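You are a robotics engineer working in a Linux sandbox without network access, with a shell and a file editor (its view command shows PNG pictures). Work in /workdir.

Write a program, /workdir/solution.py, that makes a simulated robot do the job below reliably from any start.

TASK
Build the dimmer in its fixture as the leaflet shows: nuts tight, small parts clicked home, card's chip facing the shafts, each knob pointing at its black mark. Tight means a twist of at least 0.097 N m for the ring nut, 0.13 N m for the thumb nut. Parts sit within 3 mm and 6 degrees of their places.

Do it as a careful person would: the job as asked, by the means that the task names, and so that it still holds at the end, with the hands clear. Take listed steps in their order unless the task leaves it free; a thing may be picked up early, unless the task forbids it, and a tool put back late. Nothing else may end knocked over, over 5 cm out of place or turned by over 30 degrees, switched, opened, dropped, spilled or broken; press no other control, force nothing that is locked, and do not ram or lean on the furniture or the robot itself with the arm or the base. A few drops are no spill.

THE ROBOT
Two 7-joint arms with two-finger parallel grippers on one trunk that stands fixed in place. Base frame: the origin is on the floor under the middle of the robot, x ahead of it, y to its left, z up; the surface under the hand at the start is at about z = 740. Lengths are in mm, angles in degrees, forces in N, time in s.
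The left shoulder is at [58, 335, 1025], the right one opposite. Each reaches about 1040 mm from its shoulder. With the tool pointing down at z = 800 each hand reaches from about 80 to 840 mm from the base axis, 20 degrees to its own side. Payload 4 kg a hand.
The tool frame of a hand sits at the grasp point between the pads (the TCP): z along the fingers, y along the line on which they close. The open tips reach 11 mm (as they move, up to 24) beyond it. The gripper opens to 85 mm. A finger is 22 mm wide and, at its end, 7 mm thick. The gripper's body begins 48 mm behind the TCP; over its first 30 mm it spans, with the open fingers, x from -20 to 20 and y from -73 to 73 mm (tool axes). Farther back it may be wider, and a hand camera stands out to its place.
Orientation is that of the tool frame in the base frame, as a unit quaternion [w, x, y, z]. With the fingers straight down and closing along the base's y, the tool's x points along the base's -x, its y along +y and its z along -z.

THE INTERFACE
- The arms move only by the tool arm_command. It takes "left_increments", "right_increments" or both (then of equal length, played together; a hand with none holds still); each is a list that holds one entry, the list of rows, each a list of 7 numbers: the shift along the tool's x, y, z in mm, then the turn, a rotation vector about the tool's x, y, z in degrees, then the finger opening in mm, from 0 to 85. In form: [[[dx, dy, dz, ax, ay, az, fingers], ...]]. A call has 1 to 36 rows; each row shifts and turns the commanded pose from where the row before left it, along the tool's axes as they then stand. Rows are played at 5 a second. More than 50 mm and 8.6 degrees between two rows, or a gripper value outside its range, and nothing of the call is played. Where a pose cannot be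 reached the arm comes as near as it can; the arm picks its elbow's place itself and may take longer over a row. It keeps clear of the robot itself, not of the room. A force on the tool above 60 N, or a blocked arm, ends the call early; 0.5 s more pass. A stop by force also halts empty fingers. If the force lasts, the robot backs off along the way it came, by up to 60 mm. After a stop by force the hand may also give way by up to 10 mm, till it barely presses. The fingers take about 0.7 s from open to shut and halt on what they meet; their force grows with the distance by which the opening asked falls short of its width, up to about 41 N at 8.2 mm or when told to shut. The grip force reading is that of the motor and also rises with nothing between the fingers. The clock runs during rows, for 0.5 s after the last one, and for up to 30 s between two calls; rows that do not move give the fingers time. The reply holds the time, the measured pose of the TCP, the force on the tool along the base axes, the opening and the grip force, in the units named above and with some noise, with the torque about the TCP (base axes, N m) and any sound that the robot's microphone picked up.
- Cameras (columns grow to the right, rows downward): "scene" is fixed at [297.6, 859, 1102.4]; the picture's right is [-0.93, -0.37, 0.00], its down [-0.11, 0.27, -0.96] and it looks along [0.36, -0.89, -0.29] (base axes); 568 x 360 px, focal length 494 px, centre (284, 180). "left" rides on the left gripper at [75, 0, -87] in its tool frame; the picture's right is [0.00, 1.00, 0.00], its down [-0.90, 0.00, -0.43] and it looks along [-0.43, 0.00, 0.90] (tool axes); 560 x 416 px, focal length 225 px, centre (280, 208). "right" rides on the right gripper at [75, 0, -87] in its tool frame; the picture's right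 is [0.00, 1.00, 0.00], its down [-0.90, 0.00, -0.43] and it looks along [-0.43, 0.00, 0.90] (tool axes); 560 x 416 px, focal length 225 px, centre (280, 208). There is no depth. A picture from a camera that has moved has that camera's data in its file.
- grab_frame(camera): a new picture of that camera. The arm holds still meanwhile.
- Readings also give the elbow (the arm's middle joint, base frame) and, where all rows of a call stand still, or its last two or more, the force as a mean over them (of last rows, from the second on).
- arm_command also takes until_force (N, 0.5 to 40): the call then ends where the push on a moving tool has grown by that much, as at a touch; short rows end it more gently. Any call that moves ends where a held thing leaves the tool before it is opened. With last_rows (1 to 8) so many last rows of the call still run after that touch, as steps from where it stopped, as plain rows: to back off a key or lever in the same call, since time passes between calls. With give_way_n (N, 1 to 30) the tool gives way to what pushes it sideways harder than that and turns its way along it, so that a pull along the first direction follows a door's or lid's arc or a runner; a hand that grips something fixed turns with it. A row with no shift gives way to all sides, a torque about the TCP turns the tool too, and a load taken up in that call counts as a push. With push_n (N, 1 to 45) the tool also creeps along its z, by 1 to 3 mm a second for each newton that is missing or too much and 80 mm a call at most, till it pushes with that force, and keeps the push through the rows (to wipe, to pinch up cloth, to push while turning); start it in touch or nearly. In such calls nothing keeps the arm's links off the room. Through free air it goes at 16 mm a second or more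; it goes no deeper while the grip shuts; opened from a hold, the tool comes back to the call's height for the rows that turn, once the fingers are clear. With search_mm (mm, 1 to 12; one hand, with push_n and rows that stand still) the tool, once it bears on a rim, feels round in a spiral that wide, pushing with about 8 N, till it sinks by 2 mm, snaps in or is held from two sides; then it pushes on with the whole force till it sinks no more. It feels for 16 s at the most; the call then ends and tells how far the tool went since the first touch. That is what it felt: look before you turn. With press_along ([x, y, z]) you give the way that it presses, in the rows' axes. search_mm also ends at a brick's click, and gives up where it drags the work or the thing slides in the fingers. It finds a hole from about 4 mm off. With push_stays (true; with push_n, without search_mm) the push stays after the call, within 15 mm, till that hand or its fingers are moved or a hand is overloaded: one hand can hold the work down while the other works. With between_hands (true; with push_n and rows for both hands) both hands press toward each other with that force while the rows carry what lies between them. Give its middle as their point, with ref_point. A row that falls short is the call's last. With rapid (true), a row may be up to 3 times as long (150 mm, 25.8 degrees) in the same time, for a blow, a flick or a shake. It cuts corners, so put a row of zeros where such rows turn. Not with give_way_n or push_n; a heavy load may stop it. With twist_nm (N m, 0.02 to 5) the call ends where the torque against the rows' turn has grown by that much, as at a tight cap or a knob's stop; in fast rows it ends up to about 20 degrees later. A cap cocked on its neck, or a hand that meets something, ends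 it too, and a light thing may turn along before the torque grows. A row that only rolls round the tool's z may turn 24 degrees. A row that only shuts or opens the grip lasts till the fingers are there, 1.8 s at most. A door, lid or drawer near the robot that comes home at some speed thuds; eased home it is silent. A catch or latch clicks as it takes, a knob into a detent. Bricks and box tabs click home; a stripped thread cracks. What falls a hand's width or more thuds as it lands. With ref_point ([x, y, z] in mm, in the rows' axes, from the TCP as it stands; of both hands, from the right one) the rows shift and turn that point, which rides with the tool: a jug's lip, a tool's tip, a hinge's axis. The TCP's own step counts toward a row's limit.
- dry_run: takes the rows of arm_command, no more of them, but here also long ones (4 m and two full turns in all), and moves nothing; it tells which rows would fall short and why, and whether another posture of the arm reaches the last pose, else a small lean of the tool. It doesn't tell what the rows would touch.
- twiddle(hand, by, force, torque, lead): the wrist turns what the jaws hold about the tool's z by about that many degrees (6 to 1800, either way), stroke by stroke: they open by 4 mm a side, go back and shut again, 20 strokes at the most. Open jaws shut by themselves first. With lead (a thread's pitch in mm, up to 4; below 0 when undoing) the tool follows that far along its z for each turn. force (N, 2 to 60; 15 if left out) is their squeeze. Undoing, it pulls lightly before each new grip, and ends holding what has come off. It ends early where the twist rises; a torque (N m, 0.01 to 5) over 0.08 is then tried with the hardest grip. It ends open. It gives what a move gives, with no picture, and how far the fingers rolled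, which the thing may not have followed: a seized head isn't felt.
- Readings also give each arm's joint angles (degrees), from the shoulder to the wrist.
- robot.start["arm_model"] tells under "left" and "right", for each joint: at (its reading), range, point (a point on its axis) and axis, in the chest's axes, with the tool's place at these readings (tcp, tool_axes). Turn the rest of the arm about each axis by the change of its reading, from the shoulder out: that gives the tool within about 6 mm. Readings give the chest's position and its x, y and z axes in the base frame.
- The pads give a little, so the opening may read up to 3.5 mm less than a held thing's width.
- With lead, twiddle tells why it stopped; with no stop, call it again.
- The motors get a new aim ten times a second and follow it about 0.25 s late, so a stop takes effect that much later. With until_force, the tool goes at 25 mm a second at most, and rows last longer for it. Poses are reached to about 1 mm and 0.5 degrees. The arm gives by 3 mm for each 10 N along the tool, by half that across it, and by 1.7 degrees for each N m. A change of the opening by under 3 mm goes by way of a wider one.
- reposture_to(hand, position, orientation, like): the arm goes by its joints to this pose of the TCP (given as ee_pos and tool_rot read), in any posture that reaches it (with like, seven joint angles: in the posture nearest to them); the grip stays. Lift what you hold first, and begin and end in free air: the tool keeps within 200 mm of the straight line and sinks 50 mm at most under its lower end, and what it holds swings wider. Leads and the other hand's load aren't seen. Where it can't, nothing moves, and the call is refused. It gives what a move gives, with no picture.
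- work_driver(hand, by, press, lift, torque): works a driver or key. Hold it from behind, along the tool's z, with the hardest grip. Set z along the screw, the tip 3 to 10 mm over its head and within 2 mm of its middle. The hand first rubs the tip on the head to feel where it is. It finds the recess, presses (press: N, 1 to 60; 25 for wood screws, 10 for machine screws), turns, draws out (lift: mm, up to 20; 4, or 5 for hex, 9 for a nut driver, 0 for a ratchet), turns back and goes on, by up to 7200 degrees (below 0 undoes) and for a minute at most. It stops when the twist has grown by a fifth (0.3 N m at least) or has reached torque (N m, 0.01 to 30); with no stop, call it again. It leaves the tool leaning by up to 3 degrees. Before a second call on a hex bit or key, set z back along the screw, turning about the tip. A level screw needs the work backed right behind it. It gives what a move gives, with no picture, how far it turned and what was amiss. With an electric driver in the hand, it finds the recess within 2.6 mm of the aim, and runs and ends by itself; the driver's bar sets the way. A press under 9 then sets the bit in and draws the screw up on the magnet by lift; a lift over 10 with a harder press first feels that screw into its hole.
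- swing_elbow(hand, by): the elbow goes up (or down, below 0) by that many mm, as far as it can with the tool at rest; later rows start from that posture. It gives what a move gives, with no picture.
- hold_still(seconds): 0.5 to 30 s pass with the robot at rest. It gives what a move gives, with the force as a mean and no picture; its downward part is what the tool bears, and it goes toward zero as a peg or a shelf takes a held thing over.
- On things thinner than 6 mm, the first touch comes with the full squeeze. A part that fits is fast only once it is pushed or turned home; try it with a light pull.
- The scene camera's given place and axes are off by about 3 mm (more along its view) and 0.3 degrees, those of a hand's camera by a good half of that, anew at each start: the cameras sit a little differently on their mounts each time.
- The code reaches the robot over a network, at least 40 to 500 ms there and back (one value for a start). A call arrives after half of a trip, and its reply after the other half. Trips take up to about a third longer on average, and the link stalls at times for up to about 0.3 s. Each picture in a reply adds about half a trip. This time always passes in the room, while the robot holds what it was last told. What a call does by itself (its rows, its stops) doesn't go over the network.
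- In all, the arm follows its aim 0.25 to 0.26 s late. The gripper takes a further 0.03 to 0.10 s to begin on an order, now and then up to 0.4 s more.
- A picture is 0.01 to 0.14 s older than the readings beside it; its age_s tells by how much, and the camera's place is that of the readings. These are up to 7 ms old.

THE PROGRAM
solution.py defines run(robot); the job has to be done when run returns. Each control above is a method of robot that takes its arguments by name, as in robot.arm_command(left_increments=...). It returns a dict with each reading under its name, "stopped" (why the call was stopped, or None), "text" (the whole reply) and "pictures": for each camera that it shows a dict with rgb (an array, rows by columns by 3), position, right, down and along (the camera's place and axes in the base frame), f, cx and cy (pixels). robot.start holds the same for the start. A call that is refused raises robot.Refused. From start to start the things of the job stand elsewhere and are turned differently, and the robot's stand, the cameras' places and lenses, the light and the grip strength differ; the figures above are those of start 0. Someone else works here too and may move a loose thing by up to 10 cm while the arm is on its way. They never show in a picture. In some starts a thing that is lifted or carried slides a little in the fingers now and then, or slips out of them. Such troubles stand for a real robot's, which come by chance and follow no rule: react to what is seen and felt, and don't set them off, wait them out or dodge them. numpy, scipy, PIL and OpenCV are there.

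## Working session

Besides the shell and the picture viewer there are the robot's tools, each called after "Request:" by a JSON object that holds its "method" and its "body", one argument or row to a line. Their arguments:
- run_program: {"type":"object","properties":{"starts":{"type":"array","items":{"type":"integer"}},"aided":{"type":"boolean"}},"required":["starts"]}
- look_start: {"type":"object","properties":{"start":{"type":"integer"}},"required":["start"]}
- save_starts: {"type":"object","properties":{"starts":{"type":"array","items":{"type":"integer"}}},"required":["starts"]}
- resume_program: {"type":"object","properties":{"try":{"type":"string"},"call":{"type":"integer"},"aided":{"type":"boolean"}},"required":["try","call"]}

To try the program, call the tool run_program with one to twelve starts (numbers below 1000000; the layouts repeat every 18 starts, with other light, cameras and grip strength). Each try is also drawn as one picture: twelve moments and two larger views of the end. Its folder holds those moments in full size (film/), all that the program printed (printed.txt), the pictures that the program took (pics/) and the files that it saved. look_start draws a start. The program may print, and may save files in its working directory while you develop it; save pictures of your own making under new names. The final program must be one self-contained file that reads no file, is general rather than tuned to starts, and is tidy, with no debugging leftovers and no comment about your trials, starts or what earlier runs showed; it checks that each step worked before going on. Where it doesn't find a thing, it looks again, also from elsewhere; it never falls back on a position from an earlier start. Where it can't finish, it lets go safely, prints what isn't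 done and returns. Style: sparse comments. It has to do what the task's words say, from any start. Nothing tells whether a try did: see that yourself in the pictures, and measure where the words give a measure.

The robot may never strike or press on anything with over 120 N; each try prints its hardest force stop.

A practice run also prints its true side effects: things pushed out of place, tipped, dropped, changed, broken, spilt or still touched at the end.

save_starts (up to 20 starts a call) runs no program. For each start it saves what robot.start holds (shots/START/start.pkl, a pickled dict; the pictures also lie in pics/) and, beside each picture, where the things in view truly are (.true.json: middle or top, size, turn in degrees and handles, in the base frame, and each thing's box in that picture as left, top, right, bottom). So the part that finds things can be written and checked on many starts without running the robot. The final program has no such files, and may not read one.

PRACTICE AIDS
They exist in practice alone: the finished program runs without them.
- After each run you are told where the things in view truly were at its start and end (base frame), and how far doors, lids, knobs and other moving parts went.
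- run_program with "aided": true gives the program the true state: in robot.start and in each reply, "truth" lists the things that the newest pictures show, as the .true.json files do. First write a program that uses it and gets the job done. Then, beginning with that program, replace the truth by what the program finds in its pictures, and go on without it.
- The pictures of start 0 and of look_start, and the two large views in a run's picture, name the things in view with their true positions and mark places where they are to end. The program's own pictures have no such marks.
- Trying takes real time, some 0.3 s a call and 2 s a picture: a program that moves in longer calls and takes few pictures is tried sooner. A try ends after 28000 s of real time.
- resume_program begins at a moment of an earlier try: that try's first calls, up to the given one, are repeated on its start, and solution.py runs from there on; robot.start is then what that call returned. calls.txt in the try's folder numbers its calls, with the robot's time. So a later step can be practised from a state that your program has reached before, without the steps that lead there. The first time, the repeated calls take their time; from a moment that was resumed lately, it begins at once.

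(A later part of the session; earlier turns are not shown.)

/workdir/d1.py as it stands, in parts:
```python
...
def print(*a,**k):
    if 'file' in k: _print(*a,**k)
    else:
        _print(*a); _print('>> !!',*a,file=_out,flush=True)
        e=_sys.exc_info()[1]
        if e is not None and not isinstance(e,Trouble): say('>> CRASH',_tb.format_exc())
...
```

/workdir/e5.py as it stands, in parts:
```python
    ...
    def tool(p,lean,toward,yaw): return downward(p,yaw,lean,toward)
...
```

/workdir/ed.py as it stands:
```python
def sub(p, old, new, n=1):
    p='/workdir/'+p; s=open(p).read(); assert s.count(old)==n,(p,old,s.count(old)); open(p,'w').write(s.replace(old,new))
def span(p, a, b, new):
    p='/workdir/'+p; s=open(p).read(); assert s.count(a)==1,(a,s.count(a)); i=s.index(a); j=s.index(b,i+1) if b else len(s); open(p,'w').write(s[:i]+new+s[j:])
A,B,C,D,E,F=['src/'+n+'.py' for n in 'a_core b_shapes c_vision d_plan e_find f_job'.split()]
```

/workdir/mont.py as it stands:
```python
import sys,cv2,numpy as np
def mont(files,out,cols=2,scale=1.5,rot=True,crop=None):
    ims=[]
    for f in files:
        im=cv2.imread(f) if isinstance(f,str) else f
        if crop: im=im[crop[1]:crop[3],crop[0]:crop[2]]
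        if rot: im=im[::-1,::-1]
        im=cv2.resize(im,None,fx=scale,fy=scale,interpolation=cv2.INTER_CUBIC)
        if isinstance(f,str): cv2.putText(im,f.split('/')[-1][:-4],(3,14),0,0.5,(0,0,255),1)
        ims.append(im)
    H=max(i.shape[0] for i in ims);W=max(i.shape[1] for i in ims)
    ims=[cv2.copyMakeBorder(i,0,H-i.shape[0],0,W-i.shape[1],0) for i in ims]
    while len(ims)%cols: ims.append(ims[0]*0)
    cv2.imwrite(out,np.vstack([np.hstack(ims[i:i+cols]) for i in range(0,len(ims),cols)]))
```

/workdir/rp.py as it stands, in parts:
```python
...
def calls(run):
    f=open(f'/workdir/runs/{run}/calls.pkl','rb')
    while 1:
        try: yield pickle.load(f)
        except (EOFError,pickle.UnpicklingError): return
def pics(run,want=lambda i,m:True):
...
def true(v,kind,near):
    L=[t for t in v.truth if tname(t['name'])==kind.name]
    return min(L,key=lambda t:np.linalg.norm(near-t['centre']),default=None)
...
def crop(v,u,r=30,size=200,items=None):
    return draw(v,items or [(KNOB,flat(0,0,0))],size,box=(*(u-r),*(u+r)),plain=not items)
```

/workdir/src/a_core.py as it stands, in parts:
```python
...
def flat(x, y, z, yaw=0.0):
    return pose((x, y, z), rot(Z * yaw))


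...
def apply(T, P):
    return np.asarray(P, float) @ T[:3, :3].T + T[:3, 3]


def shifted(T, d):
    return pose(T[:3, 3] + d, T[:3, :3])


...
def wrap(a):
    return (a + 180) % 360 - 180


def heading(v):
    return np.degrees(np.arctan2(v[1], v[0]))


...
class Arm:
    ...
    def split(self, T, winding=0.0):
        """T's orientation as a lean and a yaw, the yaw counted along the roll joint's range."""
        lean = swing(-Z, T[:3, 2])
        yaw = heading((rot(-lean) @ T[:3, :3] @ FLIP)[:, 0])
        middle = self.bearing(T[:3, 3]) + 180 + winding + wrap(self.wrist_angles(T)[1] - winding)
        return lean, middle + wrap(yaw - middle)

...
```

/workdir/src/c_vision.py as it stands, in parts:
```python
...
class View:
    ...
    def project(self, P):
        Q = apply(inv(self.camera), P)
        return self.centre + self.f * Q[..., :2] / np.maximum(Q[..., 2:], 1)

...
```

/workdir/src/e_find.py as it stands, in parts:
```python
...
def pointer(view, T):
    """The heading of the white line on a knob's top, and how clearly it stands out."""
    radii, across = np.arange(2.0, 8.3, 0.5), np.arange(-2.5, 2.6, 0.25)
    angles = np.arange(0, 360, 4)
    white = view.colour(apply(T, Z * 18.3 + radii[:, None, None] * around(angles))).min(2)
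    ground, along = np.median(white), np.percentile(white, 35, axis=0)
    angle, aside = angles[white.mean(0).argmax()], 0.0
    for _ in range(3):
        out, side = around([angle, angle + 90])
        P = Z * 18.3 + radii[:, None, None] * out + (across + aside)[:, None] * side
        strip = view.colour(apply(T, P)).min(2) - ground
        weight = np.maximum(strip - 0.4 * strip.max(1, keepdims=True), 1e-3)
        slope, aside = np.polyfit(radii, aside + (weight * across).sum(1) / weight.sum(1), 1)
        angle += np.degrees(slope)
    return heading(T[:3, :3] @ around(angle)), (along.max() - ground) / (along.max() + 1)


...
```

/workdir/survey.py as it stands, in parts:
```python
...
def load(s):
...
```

```bash
cd /workdir && sed -n '/==== ring nut of the/,/==== blue lens/p' runs/020_start9/out.txt | grep -v survey | sed -e 's/  */ /g' -e 's/, / /g' | cut -c1-200 | grep -v "gra camera" | head -110
```

```text
>> ==== ring nut of the yellow channel t= 925.1 call 351 03:16:02 cpu=139
>> plan ('ring nut' 512 145 95 'fall2') cost=5.2 left w=14.5 lean=165 then cost=2.2 right w=14.6 lean=0
 #352 arm l14 t=929.5 [511.1 145.8 819.9] F[0.2 -0.9 0.7] w38.6 g0.0
 #354 arm l15 t=933.7 [490.5 156.0 824.3] F[-0.1 0.9 0.4] w85.3 g0.0
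 #356 arm l15 t=937.5 [514.0 170.6 823.8] F[-0.8 -1.1 0.9] w85.3 g0.0
 #358 arm l24 t=943.0 [496.0 127.9 823.2] F[-0.2 -0.4 0.0] w85.3 g0.1
>> fallen ring nut 5s ["('ring nut' 512 146 100) TRUE d=[-0.7 -1.1 -0. ] yaw=0 tilt=0"]
>> hover left ring nut 5.9s [-0.1 0.21 -0. 24.49] s=1.00 fall=2 TRUE d=[-0.6 -1.1 -0. ] yaw=0 tilt=0
 #360 arm l24 t=953.7 [510.9 146.5 820.2] F[-0.1 -0.4 -0.1] w39.0 g0.0
 #361 arm l12 until_force=6 t=956.7 [513.4 146.9 779.4] F[0.3 0.7 0.0] w23.9 g0.0
 #362 arm l5 until_force=5 t=958.3 [512.3 146.7 771.9] F[-0.6 0.8 -0.3] w23.9 g0.1
 #363 arm l2 t=959.5 [508.6 145.4 775.6] F[-7.0 0.5 8.4] w0.0 g24.4
 #364 arm l2 t=961.3 [508.8 145.3 775.6] F[0.1 -0.5 0.5] w24.0 g0.0
>> !! ring nut of the yellow channel the fingers closed to 0.0 mm on the ring nut
 #365 arm l2 t=962.6 [508.8 145.3 775.6] F[-0.3 0.7 -0.3] w28.7 g0.1
 #366 arm l7 t=964.6 [513.9 146.6 807.4] F[0.2 0.9 -0.2] w28.7 g0.0
>> ==== ring nut of the yellow channel t= 964.6 call 366 03:16:40 cpu=145
 #367 arm l29 r29 t=971.1
 #370 arm l30 r30 t=978.0
>> plan ('ring nut' 513 142 95 'fall2') cost=5.2 left w=14.5 lean=165 then cost=2.2 right w=14.6 lean=0
 #373 arm r16 t=986.0 [472.5 -408.0 900.8] F[-0.2 0.1 -0.7] w84.6 g0.1
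 #374 arm l20 t=991.0 [513.6 142.6 820.2] F[-0.2 -0.3 -0.8] w38.6 g0.1
 #376 arm l15 t=995.1 [491.6 152.2 823.4] F[-0.1 0.8 -0.6] w85.1 g0.1
 #378 arm l15 t=998.8 [514.7 167.0 823.5] F[0.4 0.3 0.5] w85.1 g0.0
 #380 arm l24 t=1004.4 [496.2 123.6 822.4] F[0.0 -0.2 0.5] w85.1 g0.1
>> fallen ring nut 5s ["('ring nut' 513 142 99) TRUE d=[-0. -0.2 -0. ] yaw=0 tilt=0"]
>> hover left ring nut 5.7s [-0.13 0.09 0. 33.14] s=0.99 fall=2 TRUE d=[ 0. -0.3 -0. ] yaw=0 tilt=0
 #382 arm l24 t=1015.0 [515.0 142.3 820.6] F[-0.5 -0.3 -0.9] w38.1 g0.0
 #383 arm l12 until_force=6 t=1018.0 [514.7 142.5 780.1] F[0.1 -0.6 -0.2] w23.4 g0.1
 #384 arm l5 until_force=5 t=1019.5 [514.8 142.9 772.3] F[0.7 0.0 0.0] w23.4 g0.1
 #385 arm l2 t=1020.7 [514.8 142.9 772.4] F[-0.8 1.2 0.0] w14.2 g34.5
>> grasp left ring nut [514.03 142.21 748.54] w=14.2 g=34.5 yaw=90 stretch=469
 #386 arm l3 t=1021.9 [514.2 142.9 784.9] F[0.9 0.2 -0.7] w14.2 g34.5
>> HANDOVER [480.59 -9.75 916.55 82.5 -0. 0. ]
 #387 arm l34 t=1029.4 [479.3 12.2 851.0] F[0.2 0.1 -0.6] w14.2 g35.0
 #388 arm l8 t=1031.5 [480.3 14.1 913.8] F[-0.7 0.2 -0.5] w14.2 g35.4
 #389 arm r19 t=1036.5 [476.3 -89.4 926.6] F[-0.1 0.0 0.1] w23.3 g0.0
 #390 arm r12 until_force=6 t=1039.5 [481.6 -48.2 920.0] F[-0.4 0.5 -0.6] w23.3 g0.1
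 #391 arm r5 until_force=5 t=1041.1 [479.6 -39.2 919.3] F[0.3 0.7 -0.1] w23.3 g0.0
 #392 arm r4 until_force=5 t=1042.5 [479.8 -39.3 920.1] F[-1.0 0.4 0.0] w23.3 g0.0
 #393 arm r2 t=1043.7 [479.7 -39.4 919.6] F[-0.3 0.3 -0.2] w14.8 g34.7
>> grasp right ring nut [480.06 -9.64 916.25] w=14.8 g=34.7 yaw=165 stretch=423
 #394 arm l2 t=1045.3 [480.4 14.2 914.1] F[-0.3 0.2 0.2] w19.0 g0.1
 #395 arm l9 t=1047.6 [481.6 64.2 920.8] F[-0.3 -0.2 -0.4] w19.0 g0.0
>> put_down right ring nut [470.59 -29.75 739.54 0. 0. 135. ]
 #396 arm l25 t=1051.9 [475.0 299.7 905.8] F[-0.5 0.5 -0.2] w19.0 g0.1 STOP row 17: the held thing left the tool [meas] | heard: thud
>> !! ring nut of the yellow channel the left hand did not get to its place: stopped in row 17 (right hand): the held thing left the tool; the commanded pose is now the measured one
 #397 arm l2 t=1053.0 [474.5 298.5 906.1] F[-0.5 -0.5 -0.3] w23.1 g0.0
 #398 arm l7 t=1055.0 [475.1 312.8 938.4] F[0.4 -0.9 -0.4] w23.1 g0.0
 #399 arm r2 t=1056.0 [479.5 -39.0 925.3] F[-0.5 -0.6 0.4] w0.1 g26.5
>> put_down right ring nut [470.59 -29.75 739.54 0. 0. 135. ]
 #400 arm l13 t=1059.6 [471.4 389.9 898.7] F[-1.0 0.9 0.2] w23.1 g0.1
 #401 arm r29 t=1066.1 [471.5 -30.1 794.4] F[-0.3 0.6 -0.2] w0.1 g26.2
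>> !! ring nut of the yellow channel the ring nut slipped in the fingers or out of them
 #402 arm r2 t=1067.2 [471.5 -30.2 794.5] F[0.3 -0.7 -0.4] w4.2 g0.0
 #403 arm r7 t=1069.2 [471.0 -30.5 829.3] F[-1.0 -0.1 0.1] w4.2 g0.0
>> ==== ring nut of the yellow channel t= 1069.2 call 403 03:18:33 cpu=156
 #404 arm l29 r29 t=1075.6
 #407 arm l30 r30 t=1082.5
>> plan ('ring nut' 524 90 95) cost=4.1 left w=14.6 lean=0
 #410 arm r16 t=1092.4 [471.0 -409.8 899.8] F[-0.5 1.0 0.7] w85.4 g0.1
 #411 arm l14 t=1096.2 [524.4 90.6 819.8] F[0.3 0.1 -0.2] w38.7 g0.0
 #413 arm l10 t=1099.3 [501.5 101.6 814.5] F[0.0 -0.3 0.5] w85.7 g0.1
 #415 arm l15 t=1103.0 [526.5 115.6 814.7] F[-0.1 0.1 0.3] w85.7 g0.1
 #417 arm l24 t=1108.6 [506.4 73.8 814.8] F[0.7 -0.1 -0.1] w85.7 g0.0
>> fallen ring nut 5s ["('ring nut' 524 90 99) TRUE d=[-0.4 -0.7 -0. ] yaw=0 tilt=0"]
>> hover left ring nut 5.4s [ 0.16 0.25 0. 137.19] s=0.99 fall=0 TRUE d=[-0.4 -0.7 -0. ] yaw=0 tilt=0
 #419 arm l11 t=1116.3 [524.4 91.3 820.2] F[0.0 0.3 0.5] w38.3 g0.0
 #420 arm l12 until_force=6 t=1119.2 [525.1 90.1 778.4] F[0.0 -0.5 -0.8] w23.7 g0.2
 #421 arm l6 until_force=5 t=1121.0 [524.6 91.2 766.3] F[0.1 0.1 0.4] w23.7 g0.1
 #422 arm l2 t=1122.4 [524.7 91.2 766.5] F[0.4 -0.8 0.3] w15.3 g34.8
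>> grasp left ring nut [524.41 90.62 739.54] w=15.3 g=34.8 yaw=180 stretch=525
 #423 arm l3 t=1123.6 [524.3 91.5 778.3] F[-0.2 -0.8 -0.1] w15.3 g34.9
 #424 arm l15 t=1127.2 [581.2 11.2 846.8] F[0.9 -0.1 -0.1] w14.7 g34.9
 #425 arm l4 until_force=5 t=1128.6 [581.2 10.9 844.0] F[0.3 0.1 -0.2] w14.7 g34.7
>> inhand [0. 0. 0.] [0. 0. 0.] sup 0.58 53 TRUE d=[-0.1 -0.4 0.5] yaw=0 tilt=2
 #427 arm l5 t=1130.4 [581.2 10.9 837.8] F[-0.1 0.1 -0.1] w14.7 g34.4
 #428 arm l4 t=1131.8 [581.2 10.9 838.0] F[0.0 0.6 -0.2] w14.7 g34.5
 #429 arm l21 until_force=4 t=1136.1 [580.6 10.5 816.0] F[0.6 0.2 0.6] w14.7 g34.8 STOP row 19: force [line]
>> insert ring nut of the yellow channel False [-0.64 -0.37 5.57] 12s
 #430 arm l2 t=1137.3 [580.6 11.3 816.3] F[-0.2 0.3 0.6] w18.8 g0.2
 #431 arm l8 t=1139.5 [581.3 11.5 860.4] F[-0.4 0.7 -0.8] w18.8 g0.2
>> ==== red lens t= 1139.5 call 431 03:20:02 cpu=168
>> plan ('red lens' 575 -321 82) cost=7.0 right w=12.0 lean=0
 #432 arm l22 t=1147.0 [470.9 389.5 899.4] F[0.1 -0.3 -0.6] w18.8 g0.1
 #433 arm r20 t=1152.0 [576.8 -321.8 821.3] F[0.2 -0.2 -0.3] w36.3 g0.1
>> hover right red lens 0.3s [-0.22 -0.56 -0. -0. ] s=0.90 fall=0 TRUE d=[-0.8 -0.1 0.6] yaw=0 tilt=0
 #435 arm r10 until_force=6 t=1155.0 [575.8 -322.6 789.9] F[-0.7 0.1 -0.2] w21.6 g0.2
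 #436 arm r6 until_force=5 t=1156.8 [575.2 -321.5 775.3] F[-0.1 0.4 0.7] w21.6 g0.0
 #437 arm r2 t=1158.0 [575.2 -321.5 775.4] F[-0.4 0.4 0.2] w12.2 g34.8
>> grasp right red lens [ 575.77 -321.93 743.54] w=12.2 g=34.8 yaw=285 stretch=519
 #438 arm r3 t=1159.2 [575.7 -321.7 786.7] F[0.1 0.7 0.0] w12.2 g34.8
 #439 arm r28 t=1165.4 [612.5 50.2 854.6] F[-0.8 0.1 0.5] w12.2 g34.2
 #440 arm r9 until_force=5 t=1167.8 [608.8 49.6 824.3] F[0.3 -0.4 -0.8] w12.2 g34.8
>> inhand [0. 0. 0.] [0. 0. 0.] sup 0.47 23 TRUE d=[-1. 1.4 0.4] yaw=0 tilt=1
 #442 arm r5 t=1169.6 [609.1 49.9 818.2] F[0.9 0.4 0.2] w12.2 g34.7
 #443 arm r8 until_force=4 t=1172.1 [608.9 49.4 809.3] F[0.1 0.0 0.2] w12.2 g34.8 STOP row 8: force [line] | heard: snap
>> insert red lens True [-0.64 -0.49 -0.18] 13s
 #444 arm r2 t=1173.3 [609.0 49.0 809.2] F[0.1 -0.5 -0.1] w16.8 g0.1
 #445 arm r8 t=1175.4 [609.7 49.3 854.2] F[0.2 0.5 -0.8] w16.8 g0.0
>> shows True TRUE d=[-0.1 -0.9 0.6] yaw=0 tilt=0
>> ==== blue lens t= 1175.4 call 446 03:20:44 cpu=172
```

```bash
cd /workdir && grep -E "^   #4(2[89]|3[0-9]) " runs/020_start13/out.txt | sed -e 's/  */ /g' | cut -c1-420; python - <<'E'
from rp import *
n=0
for name,kw,r in calls('020_start13'):
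    if name in('meta','start'): continue
    n+=1
    if n in (430,431,434) and isinstance(r,dict): print(n,r['text'][:900],'\n',[k for k in r if 'left' not in k and 'right' not in k])
E
```

```text
 #428 arm l35 r35 t=1248.4
 #429 gra camera=left pic128
 #430 gra camera=right pic129
 #431 arm l20 r20 t=1253.6
 #432 gra camera=left pic130
 #433 gra camera=right pic131
 #434 arm r16 t=1264.1 [415.5, -348.5, 896.5] F[0.4, 0.2, -0.1] w85.2 g0.0
 #435 arm l32 r32 t=1268.1
 #436 gra camera=left pic132
 #437 gra camera=right pic133
 #438 arm l23 r23 t=1273.9
 #439 gra camera=left pic134
430 taken 
 ['stopped', 'text', 'taken', 'truth', 'pictures']
431 t: 1253.6
left_ee_pos: [599.8, 329.8, 890.6]
left_tool_rot: [-0.041, 0.962, 0.163, 0.215]
left_force: [0.5, 0.3, -0.2]
left_mean force: [0.03, 0.09, 0.07]
left_wrist_torque: [0.0, 0.0, 0.0]
left_width: 85.3
left_grasp_force: 0.0
left_joint angles: [-36.8, 73.2, -97.4, 106.1, -82.9, -92.4, 91.1]
left_elbow: [375.7, 577.7, 1155.1]
right_ee_pos: [635.7, -221.5, 894.9]
right_tool_rot: [0.031, 0.942, -0.234, 0.24]
right_force: [-0.3, 0.3, -0.5]
right_mean force: [0.26, 0.0, -0.08]
right_wrist_torque: [0.01, 0.0, 0.01]
right_width: 85.2
right_grasp_force: 0.1
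right_joint angles: [-2.4, 38.9, -35.4, 96.7, 62.9, 46.5, -95.0]
right_elbow: [322.9, -346.6, 1352.0]
left joints allow a turn about the tool's z of: [80.0, -270.0]
right joints allow a turn about the tool's z of: [180.0, -280.0]
chest position: [0.1, 0.1, 1024.8]
chest axes: [[1.0, 0.0, 0.0], [0.0, 1.0, 0.0], [0.0, 0.0, 1.0]] 
 ['stopped', 'text', 't', 'chest position', 'chest axes', 'truth', 'pictures']
434 t: 1264.1
left_ee_pos: [599.8, 329.8, 890.6]
left_tool_rot: [-0.041, 0.962, 0.163, 0.215]
left_force: [-0.7, -0.5, -0.1]
left_mean force: [-0.02, 0.11, -0.01]
left_wrist_torque: [0.02, 0.0, 0.01]
left_width: 85.3
left_grasp_force: 0.0
left_joint angles: [-36.8, 73.1, -97.3, 106.1, -82.9, -92.4, 91.1]
left_elbow: [375.7, 577.7, 1155.1]
right_ee_pos: [415.5, -348.5, 896.5]
right_tool_rot: [-0.004, 0.999, 0.036, 0.006]
right_force: [0.4, 0.2, -0.1]
right_mean force: [-0.38, -0.11, -0.12]
right_wrist_torque: [0.03, 0.0, 0.0]
right_width: 85.2
right_grasp_force: 0.0
right_joint angles: [-48.5, 32.5, -64.0, 115.2, 36.0, 54.3, -30.0]
right_elbow: [200.9, -506.3, 1382.7]
right joints allow a turn about the tool's z of: [260.0, -250.0]
chest position: [0.1, 0.1, 1024.8]
chest axes: [[1.0, 0.0, 0.0], [0.0, 1.0, 0.0], [0.0, 0.0, 1.0]] 
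 ['stopped', 'text', 't', 'chest position', 'chest axes', 'truth', 'pictures']
```

```bash
cd /workdir && grep -E "^   #4(2[0-9]) |^>> !!" runs/020_start13/out.txt | sed -e 's/  */ /g' | cut -c1-300 | sed -n 12,30p; python - <<'E'
from rp import *
n=0
for name,kw,r in calls('020_start13'):
    if name in('meta','start'): continue
    n+=1
    if n in (421,422,423,424,425,428) and isinstance(r,dict) and 't' in r: print(n,[l for l in r['text'].split('\n') if not any(w in l for w in('force','torque','elbow','chest','width'))], r['stopped'])
E
```

```text
 #420 arm l17 t=1226.8 [554.6, 241.5, 852.6] F[-0.3, 0.3, 0.3] w38.5 g0.0
>> !! ring nut of the blue channel the left hand did not get to its place: None
 #421 arm l29 r29 t=1228.2
 #422 gra camera=left pic124
 #423 gra camera=right pic125
 #424 arm l17 r17 t=1232.7
 #425 gra camera=left pic126
 #426 gra camera=right pic127
 #427 arm l16 t=1245.4 [407.9, 430.0, 901.7] F[0.6, -0.8, -0.1] w85.3 g0.2
>> !! ring nut of the blue channel the left hand did not get to its place: None
 #428 arm l35 r35 t=1248.4
 #429 gra camera=left pic128
>> !! ring nut of the blue channel the right hand did not get to its place: None
>> !! ring nut of the blue channel the ring nut slipped in the fingers or out of them
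>> !! SKIPPED ring nut of the blue channel
>> !! red lens the left hand did not get to its place: None
>> !! red lens the red lens slipped in the fingers or out of them
>> !! red lens the fingers closed to 0.0 mm on the red lens
>> !! red lens the fingers closed to 0.0 mm on the red lens
421 ['t: 1228.2', 'left_ee_pos: [554.5, 241.0, 858.9]', 'left_tool_rot: [0.018, 0.875, -0.476, -0.09]', 'left_joint angles: [-18.2, 87.2, -109.6, 76.6, -96.0, -117.5, 175.5]', 'left hand out of reach, approached as far as the arm can: row 3 (row 3: joint 6, 7 at its end (1 is at the shoulder); short by 3.0 mm and 7.0 degrees)', 'right_ee_pos: [418.0, -353.2, 901.3]', 'right_tool_rot: [-0.001, 0.993, 0.114, 0.001]', 'right_joint angles: [-49.8, 34.2, -66.7, 113.8, 37.6, 57.4, -22.1]', "left joints allow a turn about the tool's z of: [0.0, -360.0]", "right joints allow a turn about the tool's z of: [270.0, -240.0]"] None
424 ['t: 1232.7', 'left_ee_pos: [594.1, 268.6, 881.5]', 'left_tool_rot: [-0.062, 0.96, 0.177, 0.209]', 'left_joint angles: [-26.5, 68.6, -89.6, 103.6, -86.4, -90.7, 82.1]', 'right_ee_pos: [625.4, -312.8, 890.1]', 'right_tool_rot: [0.061, 0.942, -0.258, 0.206]', 'right_joint angles: [-12.4, 38.1, -35.9, 97.7, 58.6, 46.9, -85.5]', "left joints allow a turn about the tool's z of: [90.0, -260.0]", "right joints allow a turn about the tool's z of: [190.0, -270.0]"] None
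428 ['t: 1248.4', 'left_ee_pos: [437.5, 359.5, 898.9]', 'left_tool_rot: [-0.002, 0.826, -0.564, -0.003]', 'left_joint angles: [-42.3, 85.9, -120.9, 110.6, -106.1, -117.5, 175.4]', 'left hand out of reach, approached as far as the arm can: row 11 (row 11: joint 6, 7 at its end (1 is at the shoulder); short by 4.0 mm and 4.0 degrees)', 'right_ee_pos: [564.7, -274.0, 893.3]', 'right_tool_rot: [0.107, 0.961, 0.23, 0.108]', 'right_joint angles: [-19.2, 39.3, -51.7, 101.2, 56.8, 55.7, -31.2]', "left joints allow a turn about the tool's z of: [0.0, -360.0]", "right joints allow a turn about the tool's z of: [250.0, -220.0]"] None
```

```bash
cd /workdir && python - <<'E'
from rp import *
import collections
for s in (0,1,2,3,4,6,7,8,9,10,16):
    n=0; L=[]; q6=[]
    for name,kw,r in calls(f'020_start{s}'):
        if name=='meta': continue
        if name=='start': print(s,r['left_joint angles'],r['right_joint angles'],end=' '); continue
        n+=1
        if isinstance(r,dict) and 't' in r:
            q6+= [r['left_joint angles'][5],r['right_joint angles'][5]]
            L+=[(n,l[:150]) for l in r['text'].split('\n') if 'out of reach' in l]
    print('q6',min(q6),max(q6),len(L),L[:2])
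E
```

```text
0 [-16.7, 30.8, -45.3, 80.2, 21.9, 78.0, 150.9] [-26.3, 32.3, -66.2, 82.3, 29.5, 84.2, 140.5] q6 8.9 93.8 0 []
1 [-1.4, 17.3, -35.6, 85.9, 10.1, 80.1, 145.3] [-6.0, 18.5, -42.7, 85.2, 12.6, 81.2, 142.8] q6 28.7 87.7 0 []
2 [1.4, 30.1, -33.4, 74.9, 16.4, 79.5, 145.8] [-25.8, 30.2, -64.4, 79.4, 27.0, 86.8, 143.2] q6 17.3 89.8 0 []
3 [-15.1, 23.7, -40.6, 85.0, 15.6, 77.0, 153.4] [-38.1, 37.6, -81.2, 89.3, 37.2, 85.2, 135.6] q6 -0.8 93.3 0 []
4 [-15.7, 31.5, -52.3, 83.1, 25.0, 77.6, 142.1] [-10.6, 30.3, -47.2, 78.5, 22.1, 80.5, 143.7] q6 31.2 93.7 0 []
6 [-26.7, 23.5, 20.3, 78.1, -8.1, 79.9, -133.1] [-11.0, 16.6, -45.6, 85.0, 11.9, 83.3, 145.2] q6 18.6 91.7 0 []
7 [-26.7, 22.7, -52.8, 83.5, 18.1, 82.6, 153.8] [-7.0, 18.5, -44.2, 84.0, 12.8, 82.7, 142.7] q6 24.8 86.6 0 []
8 [-22.3, 21.7, -47.8, 80.2, 16.0, 85.0, 155.2] [0.7, 21.0, -38.1, 85.5, 13.0, 78.0, 140.4] q6 27.8 86.6 0 []
9 [-4.4, 17.0, -38.9, 84.9, 10.7, 81.8, 145.2] [-21.0, 32.7, -57.9, 86.4, 28.0, 76.6, 140.6] q6 11.9 87.6 0 []
10 [3.4, 21.1, -35.6, 83.8, 12.3, 79.0, 140.5] [-35.2, 30.8, -74.3, 81.2, 29.5, 89.6, 143.1] q6 27.8 89.3 0 []
16 [-4.5, 30.9, -38.3, 81.9, 19.4, 73.8, 144.8] [-25.3, 30.1, -63.7, 79.5, 26.8, 86.5, 143.2] q6 16.5 86.4 0 []
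```

```bash
cd /workdir && sed -n '/==== .* knob/,$p' runs/020_start7/out.txt | sed -e 's/  */ /g' -e 's/, / /g' | cut -c1-200 | grep -B7 -A8 -E "uf=25|until_force=25" | grep -v "gra cam" | head -70
```

```text
 #197 arm l6 t=765.7 [607.9 110.1 865.3] F[-0.4 -0.2 0.2] w85.3 g0.0
 #199 arm l11 t=769.2 [630.5 100.9 867.4] F[0.1 0.0 0.4] w29.7 g0.0
 #200 arm l9 until_force=6 t=771.6 [630.7 100.7 840.9] F[-0.7 -0.3 0.9] w29.7 g0.0
 #201 arm l7 until_force=5 t=773.5 [631.6 101.0 825.7] F[-0.3 -0.7 0.4] w29.7 g0.1
 #202 arm l2 t=774.7 [631.9 100.8 825.9] F[0.8 0.2 0.5] w21.0 g38.9
>> grasp left red knob [630.95 100.69 795.36] w=21.0 g=38.9 yaw=202 stretch=625
 #203 arm l13 until_force=25 t=777.9 [631.2 101.1 852.0] F[-0.1 0.1 0.0] w21.0 g38.8 | heard: pop
 #204 arm l6 t=779.6 [631.5 101.6 851.3] F[-1.2 0.1 -0.8] w21.0 g38.9
 #205 arm l4 until_force=5 t=781.0 [631.7 101.6 849.3] F[0.4 -0.2 -0.9] w21.0 g38.9
>> inhand [0. 0. 0.] [0. 0. 0.] sup 0.36 46 TRUE d=[-1.4 -0.9 -0.7] yaw=-1 tilt=1
 #207 arm l6 t=782.9 [631.6 101.6 843.3] F[-0.3 0.6 0.0] w21.0 g38.6
 #208 arm l4 t=784.3 [631.7 101.6 843.6] F[-0.4 -0.2 -0.4] w21.0 g38.8
 #209 arm l4 t=785.7 [631.4 101.2 842.6] F[0.3 0.3 0.4] w21.0 g39.0
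 #210 arm l13 until_force=4 t=789.1 [631.4 100.8 826.2] F[0.7 -0.2 -0.5] w21.0 g39.1 STOP row 13: force [line] | heard: snap
--
 #240 arm l14 t=855.6 [630.4 61.0 868.0] F[0.1 -0.2 0.6] w29.6 g0.1
 #241 arm l9 until_force=6 t=858.0 [631.3 60.8 841.5] F[-0.9 -0.2 -0.1] w29.6 g0.1
 #242 arm l7 until_force=5 t=859.9 [631.2 61.9 826.6] F[-0.7 -0.1 1.0] w29.6 g0.0
 #243 arm l4 until_force=5 t=861.3 [631.4 60.9 825.8] F[-0.2 0.1 -0.1] w29.6 g0.1
 #244 arm l2 t=862.5 [630.9 60.6 825.8] F[-1.0 -1.0 1.3] w20.8 g38.6
>> grasp left yellow knob [630.61 60.69 795.32] w=20.8 g=38.6 yaw=221 stretch=641
 #245 arm l13 until_force=25 t=865.7 [631.0 60.7 851.2] F[0.5 0.1 -5.9] w20.8 g38.5
 #246 arm l6 t=867.4 [631.0 60.6 854.9] F[0.3 1.1 -5.9] w20.8 g39.4
 #247 arm l5 until_force=5 t=869.0 [630.4 60.9 848.5] F[0.1 0.2 -6.3] w20.8 g38.4
>> inhand [0. 0. 0.] [0. 0. 0.] sup 0.54 46 TRUE d=[-0.6 0.1 0.1] yaw=-0 tilt=0
 #249 arm l5 t=870.8 [630.9 60.9 842.4] F[0.4 0.2 -6.3] w20.8 g38.5
 #250 arm l13 until_force=4 t=873.4 [631.6 60.8 831.7] F[0.5 -0.6 -4.8] w20.8 g38.8 STOP row 11: force [line]
 #251 arm l3 push_n=15 search_mm=2.5 press_along=[-0.0019337776155742097 -0.0005099413567439747 0.9999980002299739] t=890.6 [633.3 64.0 831.5] F[-2.1 -0.1 1.6] w20.8 g38.4 | the left tool went since t
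 #252 arm l4 t=892.1 [632.7 63.0 843.5] F[0.8 0.5 -6.2] w20.8 g38.6
```

```bash
cd /workdir && cp -r src src_v20 && cat > t51.py <<'E'
from rp import *
import sys
for run in sys.argv[1:]:
    out=[]
    for v in pics(run,lambda i,m:m['load'] and 'knob' in m['load'][0] and 'see_load' in m['caller']):
        T=v.load.pose; a,c=pointer(v,T); t=true(v,v.load.kind,T[:3,3])
        out.append(f"{wrap(a-heading(T[:3,0])):.1f}/{wrap(t['yaw']-135-heading(T[:3,0])) if t else 999:.1f}({c:.2f})")
    print(run,' '.join(out))
E
python t51.py 020_start{1,2,3,6,7,8,9,10}
```

```text
020_start1 0.6/0.3(0.54) 0.4/-0.0(0.42) 0.1/-0.0(0.48) -0.3/0.1(0.59)
020_start2 0.0/-0.1(0.34) 0.6/-0.3(0.72) -0.3/-0.8(0.71) -0.5/-0.0(0.68)
020_start3 1.8/-1.0(0.48) 1.1/0.2(0.61) 0.7/0.9(0.62) -0.4/0.2(0.70)
020_start6 -0.3/0.4(0.55) -0.6/-0.9(0.69) -0.1/-0.0(0.64) 0.7/1.1(0.73)
020_start7 -7.6/-7.6(0.48) 1.0/-0.7(0.74) 13.5/11.3(0.54) 1.7/-0.5(0.75) 1.3/-0.8(0.76) 0.8/-0.9(0.76)
020_start8 1.2/0.2(0.60) -0.4/0.6(0.50) 0.5/0.5(0.60) -1.2/-0.6(0.60)
020_start9 -5.2/0.3(0.56) 0.4/0.5(0.47)
020_start10 0.1/-0.0(0.59) 0.1/0.1(0.58) -0.3/0.1(0.60) 0.5/-0.0(0.55)
```

```bash
cd /workdir && cat lib.py | head -50; cat > t52.py <<'E'
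from rp import *
import sys
ims=[]
for run in sys.argv[1:]:
    for v in pics(run,lambda i,m:m['load'] and 'knob' in m['load'][0] and 'see_load' in m['caller']):
        T=v.load.pose; t=true(v,v.load.kind,T[:3,3]); a,c=pointer(v,T)
        u=v.project(apply(T,Z*18)); ims.append(crop(v,u,32,260)); print(run,v.load.kind.name,wrap(a-heading(T[:3,0])),t['centre']-apply(T,Z*9),t.get('tilt'), wrap(heading(T[:3,0])-heading(v.tool[:3,0])))
cv2.imwrite('v/a.png',np.hstack(ims))
E
python t52.py 020_start9 020_start3
```

```text
"""dev: loads src into one namespace + drawing"""
import glob,pickle,os,sys,time
for _f in sorted(glob.glob('/workdir/src/[a-y]*.py')): exec(compile(open(_f).read(),_f,'exec'))
from mont import mont
np.set_printoptions(precision=2,suppress=True,linewidth=160)
def draw(view,items,size=420,pad=12,box=None,others=(),plain=False):
    V=[view.visible(s,T,others) for s,T in items]
    u=np.vstack([v[1] for v in V]); n=np.vstack([v[2] for v in V])
    if box is None:
        uu=u if len(u) else np.vstack([view.project(apply(T,s.points)) for s,T in items])
        lo=uu.min(0)-pad; hi=uu.max(0)+pad
    else: lo,hi=np.array(box[:2],float),np.array(box[2:],float)
    s=size/max(hi-lo); W,H=((hi-lo)*s).astype(int)
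    im=cv2.warpAffine(np.ascontiguousarray(view.rgb[...,::-1]),np.array([[s,0,-lo[0]*s],[0,s,-lo[1]*s]]),(int(W),int(H)),flags=cv2.INTER_CUBIC)
    if not plain:
      for a,b in zip((u-lo)*s,n[:,::-1]*(1,-1)): cv2.line(im,tuple(((a-1.5*b)*8).astype(int)),tuple(((a+1.5*b)*8).astype(int)),(255,0,255),1,cv2.LINE_AA,3)
    return im
def label(im,t):
    im=np.ascontiguousarray(im); cv2.putText(im,str(t),(3,13),0,.45,(0,0,0),3); cv2.putText(im,str(t),(3,13),0,.45,(255,255,255),1); return im
def show(ims,cols=4,out='v/a.png'): mont(ims,'/workdir/'+out,cols=cols,scale=1,rot=False)
def six(T): return np.concatenate([T[:3,3],rotvec(T)])
020_start9 red knob -5.225023803010799 [ 0.31 -0.19  1.68] 1 -180.0
020_start9 blue knob 0.41824771297896746 [-0.76 -0.1   1.37] 1 60.00039210568349
020_start3 red knob 1.8211004716808645 [ 0.49 -0.76 -0.12] 2 -74.99467683911598
020_start3 yellow knob 1.1315747446357136 [-0.16  0.49  0.35] 1 165.0072429320607
020_start3 green knob 0.6516895778090657 [-0.91 -0.14 -0.18] 2 -14.919954405275746
020_start3 blue knob -0.3800316714752796 [0.24 0.17 1.59] 1 -164.91722500889102Traceback (most recent call last):
  File "/workdir/t52.py", line 8, in <module>
    cv2.imwrite('v/a.png',np.hstack(ims))
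                          ~~~~~~~~~^^^^^
    return _nx.concatenate(arrs, 1, dtype=dtype, casting=casting)
           ~~~~~~~~~~~~~~~^^^^^^^^^^^^^^^^^^^^^^^^^^^^^^^^^^^^^^^
ValueError: all the input array dimensions except for the concatenation axis must match exactly, but along dimension 0, the array at index 0 has size 260 and the array at index 1 has size 259
```

View /workdir/v/a.png

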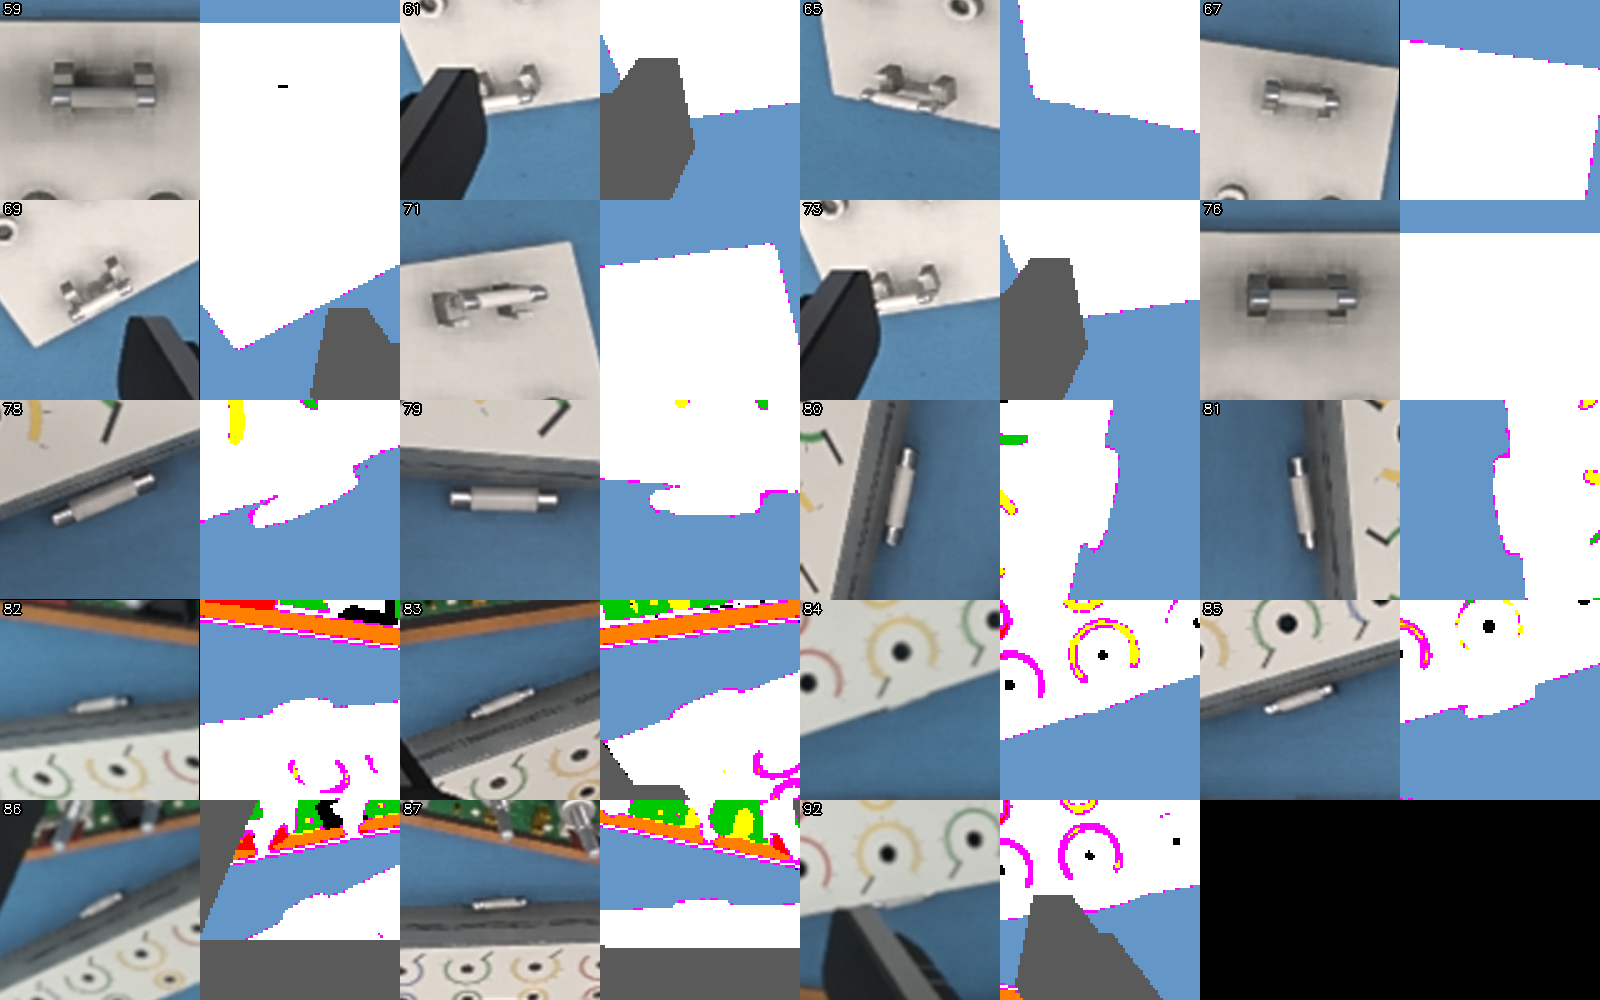

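```bash
cd /workdir && sed -i "s/cv2.imwrite('v\/a.png',np.hstack(ims))/show(ims,6)/" t52.py && python t52.py 020_start9 020_start3 >/dev/null
```

```text
(no output)
```

View /workdir/v/a.png

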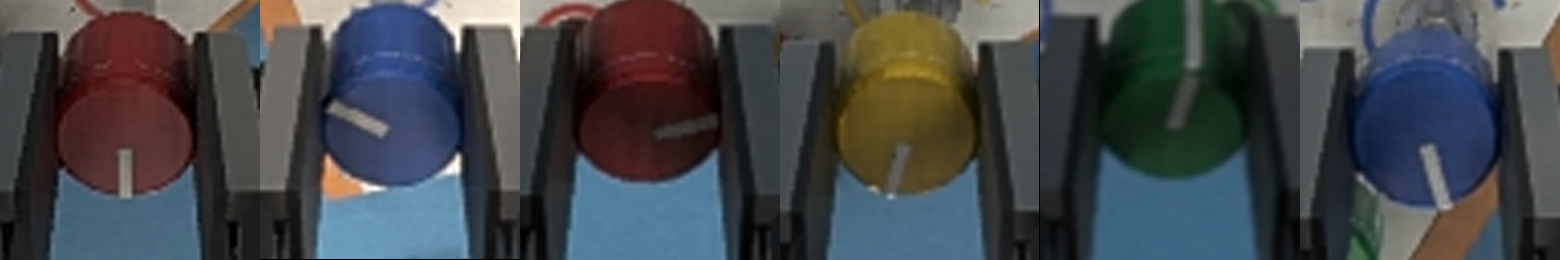

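```bash
cd /workdir && cat > t53.py <<'E'
from rp import *
import sys
E={}
for run in sys.argv[1:]:
    for v in pics(run,lambda i,m:m['fixture'] is not None and len(m['built'])>10 and any(c in m['caller'] for c in('see_load','look_closely','check_pointer','look_round'))):
        for t in v.truth:
            if 'knob' in t['name'] and t.get('tilt',0)<5:
                T=flat(*(np.array(t['centre'])-Z*9)); u=v.project(apply(T,Z*18))
                d=np.linalg.norm((T[:3,3]-v.tool[:3,3])[:2])
                if d>(35 if 'look_round' in v.caller else 15): continue
                for k,off in enumerate([(0,0,0),(1,0,0),(0,1,0),(-1,0,0),(0,-1,0),(0,0,1.5),(0,0,-1.5)]):
                    a,c=pointer(v,shifted(T,off)); E.setdefault((v.caller[-1],k>0),[]).append(wrap(a-t['yaw']+135))
for k,e in sorted(E.items()): e=np.array(e); print(k,len(e),'rms %.2f max %.1f >3: %d'%(np.sqrt((e**2).mean()),abs(e).max(),(abs(e)>3).sum()))
E
python t53.py 020_start{1,2,3,6,8,10}
python - <<'E'
from ed import *
sub(E,"""        slope, aside = np.polyfit(radii, aside + (weight * across).sum(1) / weight.sum(1), 1)
""","""        slope, aside = np.polyfit(radii, aside + (weight * across).sum(1) / weight.sum(1), 1, w=weight.max(1) ** 2)
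""")
E
python t53.py 020_start{1,2,3,6,8,10};python t51.py 020_start{1,2,3,6,7,8,9,10}
```

```text
('look_closely', False) 25 rms 0.65 max 1.6 >3: 0
('look_closely', True) 150 rms 0.76 max 2.0 >3: 0
('look_round', False) 38 rms 0.50 max 1.3 >3: 0
('look_round', True) 228 rms 0.74 max 4.2 >3: 2
('see_load', False) 24 rms 0.67 max 2.1 >3: 0
('see_load', True) 144 rms 1.98 max 9.0 >3: 16
('look_closely', False) 25 rms 0.64 max 1.6 >3: 0
('look_closely', True) 150 rms 0.71 max 2.0 >3: 0
('look_round', False) 38 rms 0.49 max 1.3 >3: 0
('look_round', True) 228 rms 0.54 max 2.0 >3: 0
('see_load', False) 24 rms 0.67 max 1.9 >3: 0
('see_load', True) 144 rms 3.68 max 24.7 >3: 8
020_start1 0.6/0.3(0.54) 0.3/-0.0(0.42) 0.1/-0.0(0.48) -0.7/0.1(0.59)
020_start2 0.4/-0.1(0.34) 0.9/-0.3(0.72) -0.2/-0.8(0.71) -0.6/-0.0(0.68)
020_start3 1.1/-1.0(0.48) 0.5/0.2(0.61) 0.7/0.9(0.62) -0.4/0.2(0.70)
020_start6 -0.4/0.4(0.55) -1.3/-0.9(0.69) -0.3/-0.0(0.64) 0.7/1.1(0.73)
020_start7 -7.7/-7.6(0.48) 0.9/-0.7(0.74) 13.9/11.3(0.54) 1.4/-0.5(0.75) 1.3/-0.8(0.76) 0.7/-0.9(0.76)
020_start8 1.0/0.2(0.60) -0.5/0.6(0.50) 0.3/0.5(0.60) -1.3/-0.6(0.60)
020_start9 0.0/0.3(0.56) -0.4/0.5(0.47)
020_start10 0.2/-0.0(0.59) 0.1/0.1(0.58) -0.2/0.1(0.60) 0.5/-0.0(0.55)
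```

```bash
cd /workdir && python - <<'E'
from ed import *
sub(E,"radii, across = np.arange(2.0, 8.3, 0.5), np.arange(-2.5, 2.6, 0.25)","radii, across = np.arange(2.0, 7.6, 0.5), np.arange(-2.5, 2.6, 0.25)")
sub(E,"w=weight.max(1) ** 2)","w=np.minimum(weight.max(1), np.median(weight.max(1))) ** 2)")
E
python t53.py 020_start{1,2,3,6,8,10};python t51.py 020_start{1,2,3,6,7,8,9,10}
```

```text
('look_closely', False) 25 rms 0.67 max 1.5 >3: 0
('look_closely', True) 150 rms 0.71 max 2.1 >3: 0
('look_round', False) 38 rms 0.49 max 1.4 >3: 0
('look_round', True) 228 rms 0.51 max 1.7 >3: 0
('see_load', False) 24 rms 0.88 max 2.7 >3: 0
('see_load', True) 144 rms 0.89 max 3.1 >3: 3
020_start1 0.5/0.3(0.54) 0.2/-0.0(0.42) 0.2/-0.0(0.49) -0.4/0.1(0.58)
020_start2 0.3/-0.1(0.34) 1.3/-0.3(0.72) -0.3/-0.8(0.72) -0.5/-0.0(0.68)
020_start3 0.9/-1.0(0.50) 0.5/0.2(0.61) 0.7/0.9(0.62) -0.6/0.2(0.69)
020_start6 -0.7/0.4(0.56) -3.5/-0.9(0.70) 0.1/-0.0(0.64) 0.7/1.1(0.73)
020_start7 -7.9/-7.6(0.47) 1.0/-0.7(0.73) 12.7/11.3(0.54) 1.4/-0.5(0.75) 1.1/-0.8(0.76) 0.5/-0.9(0.76)
020_start8 1.0/0.2(0.60) -0.6/0.6(0.49) 0.2/0.5(0.60) -1.1/-0.6(0.60)
020_start9 -0.1/0.3(0.55) -0.7/0.5(0.48)
020_start10 0.3/-0.0(0.60) -0.0/0.1(0.57) -0.1/0.1(0.61) 0.6/-0.0(0.54)
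```

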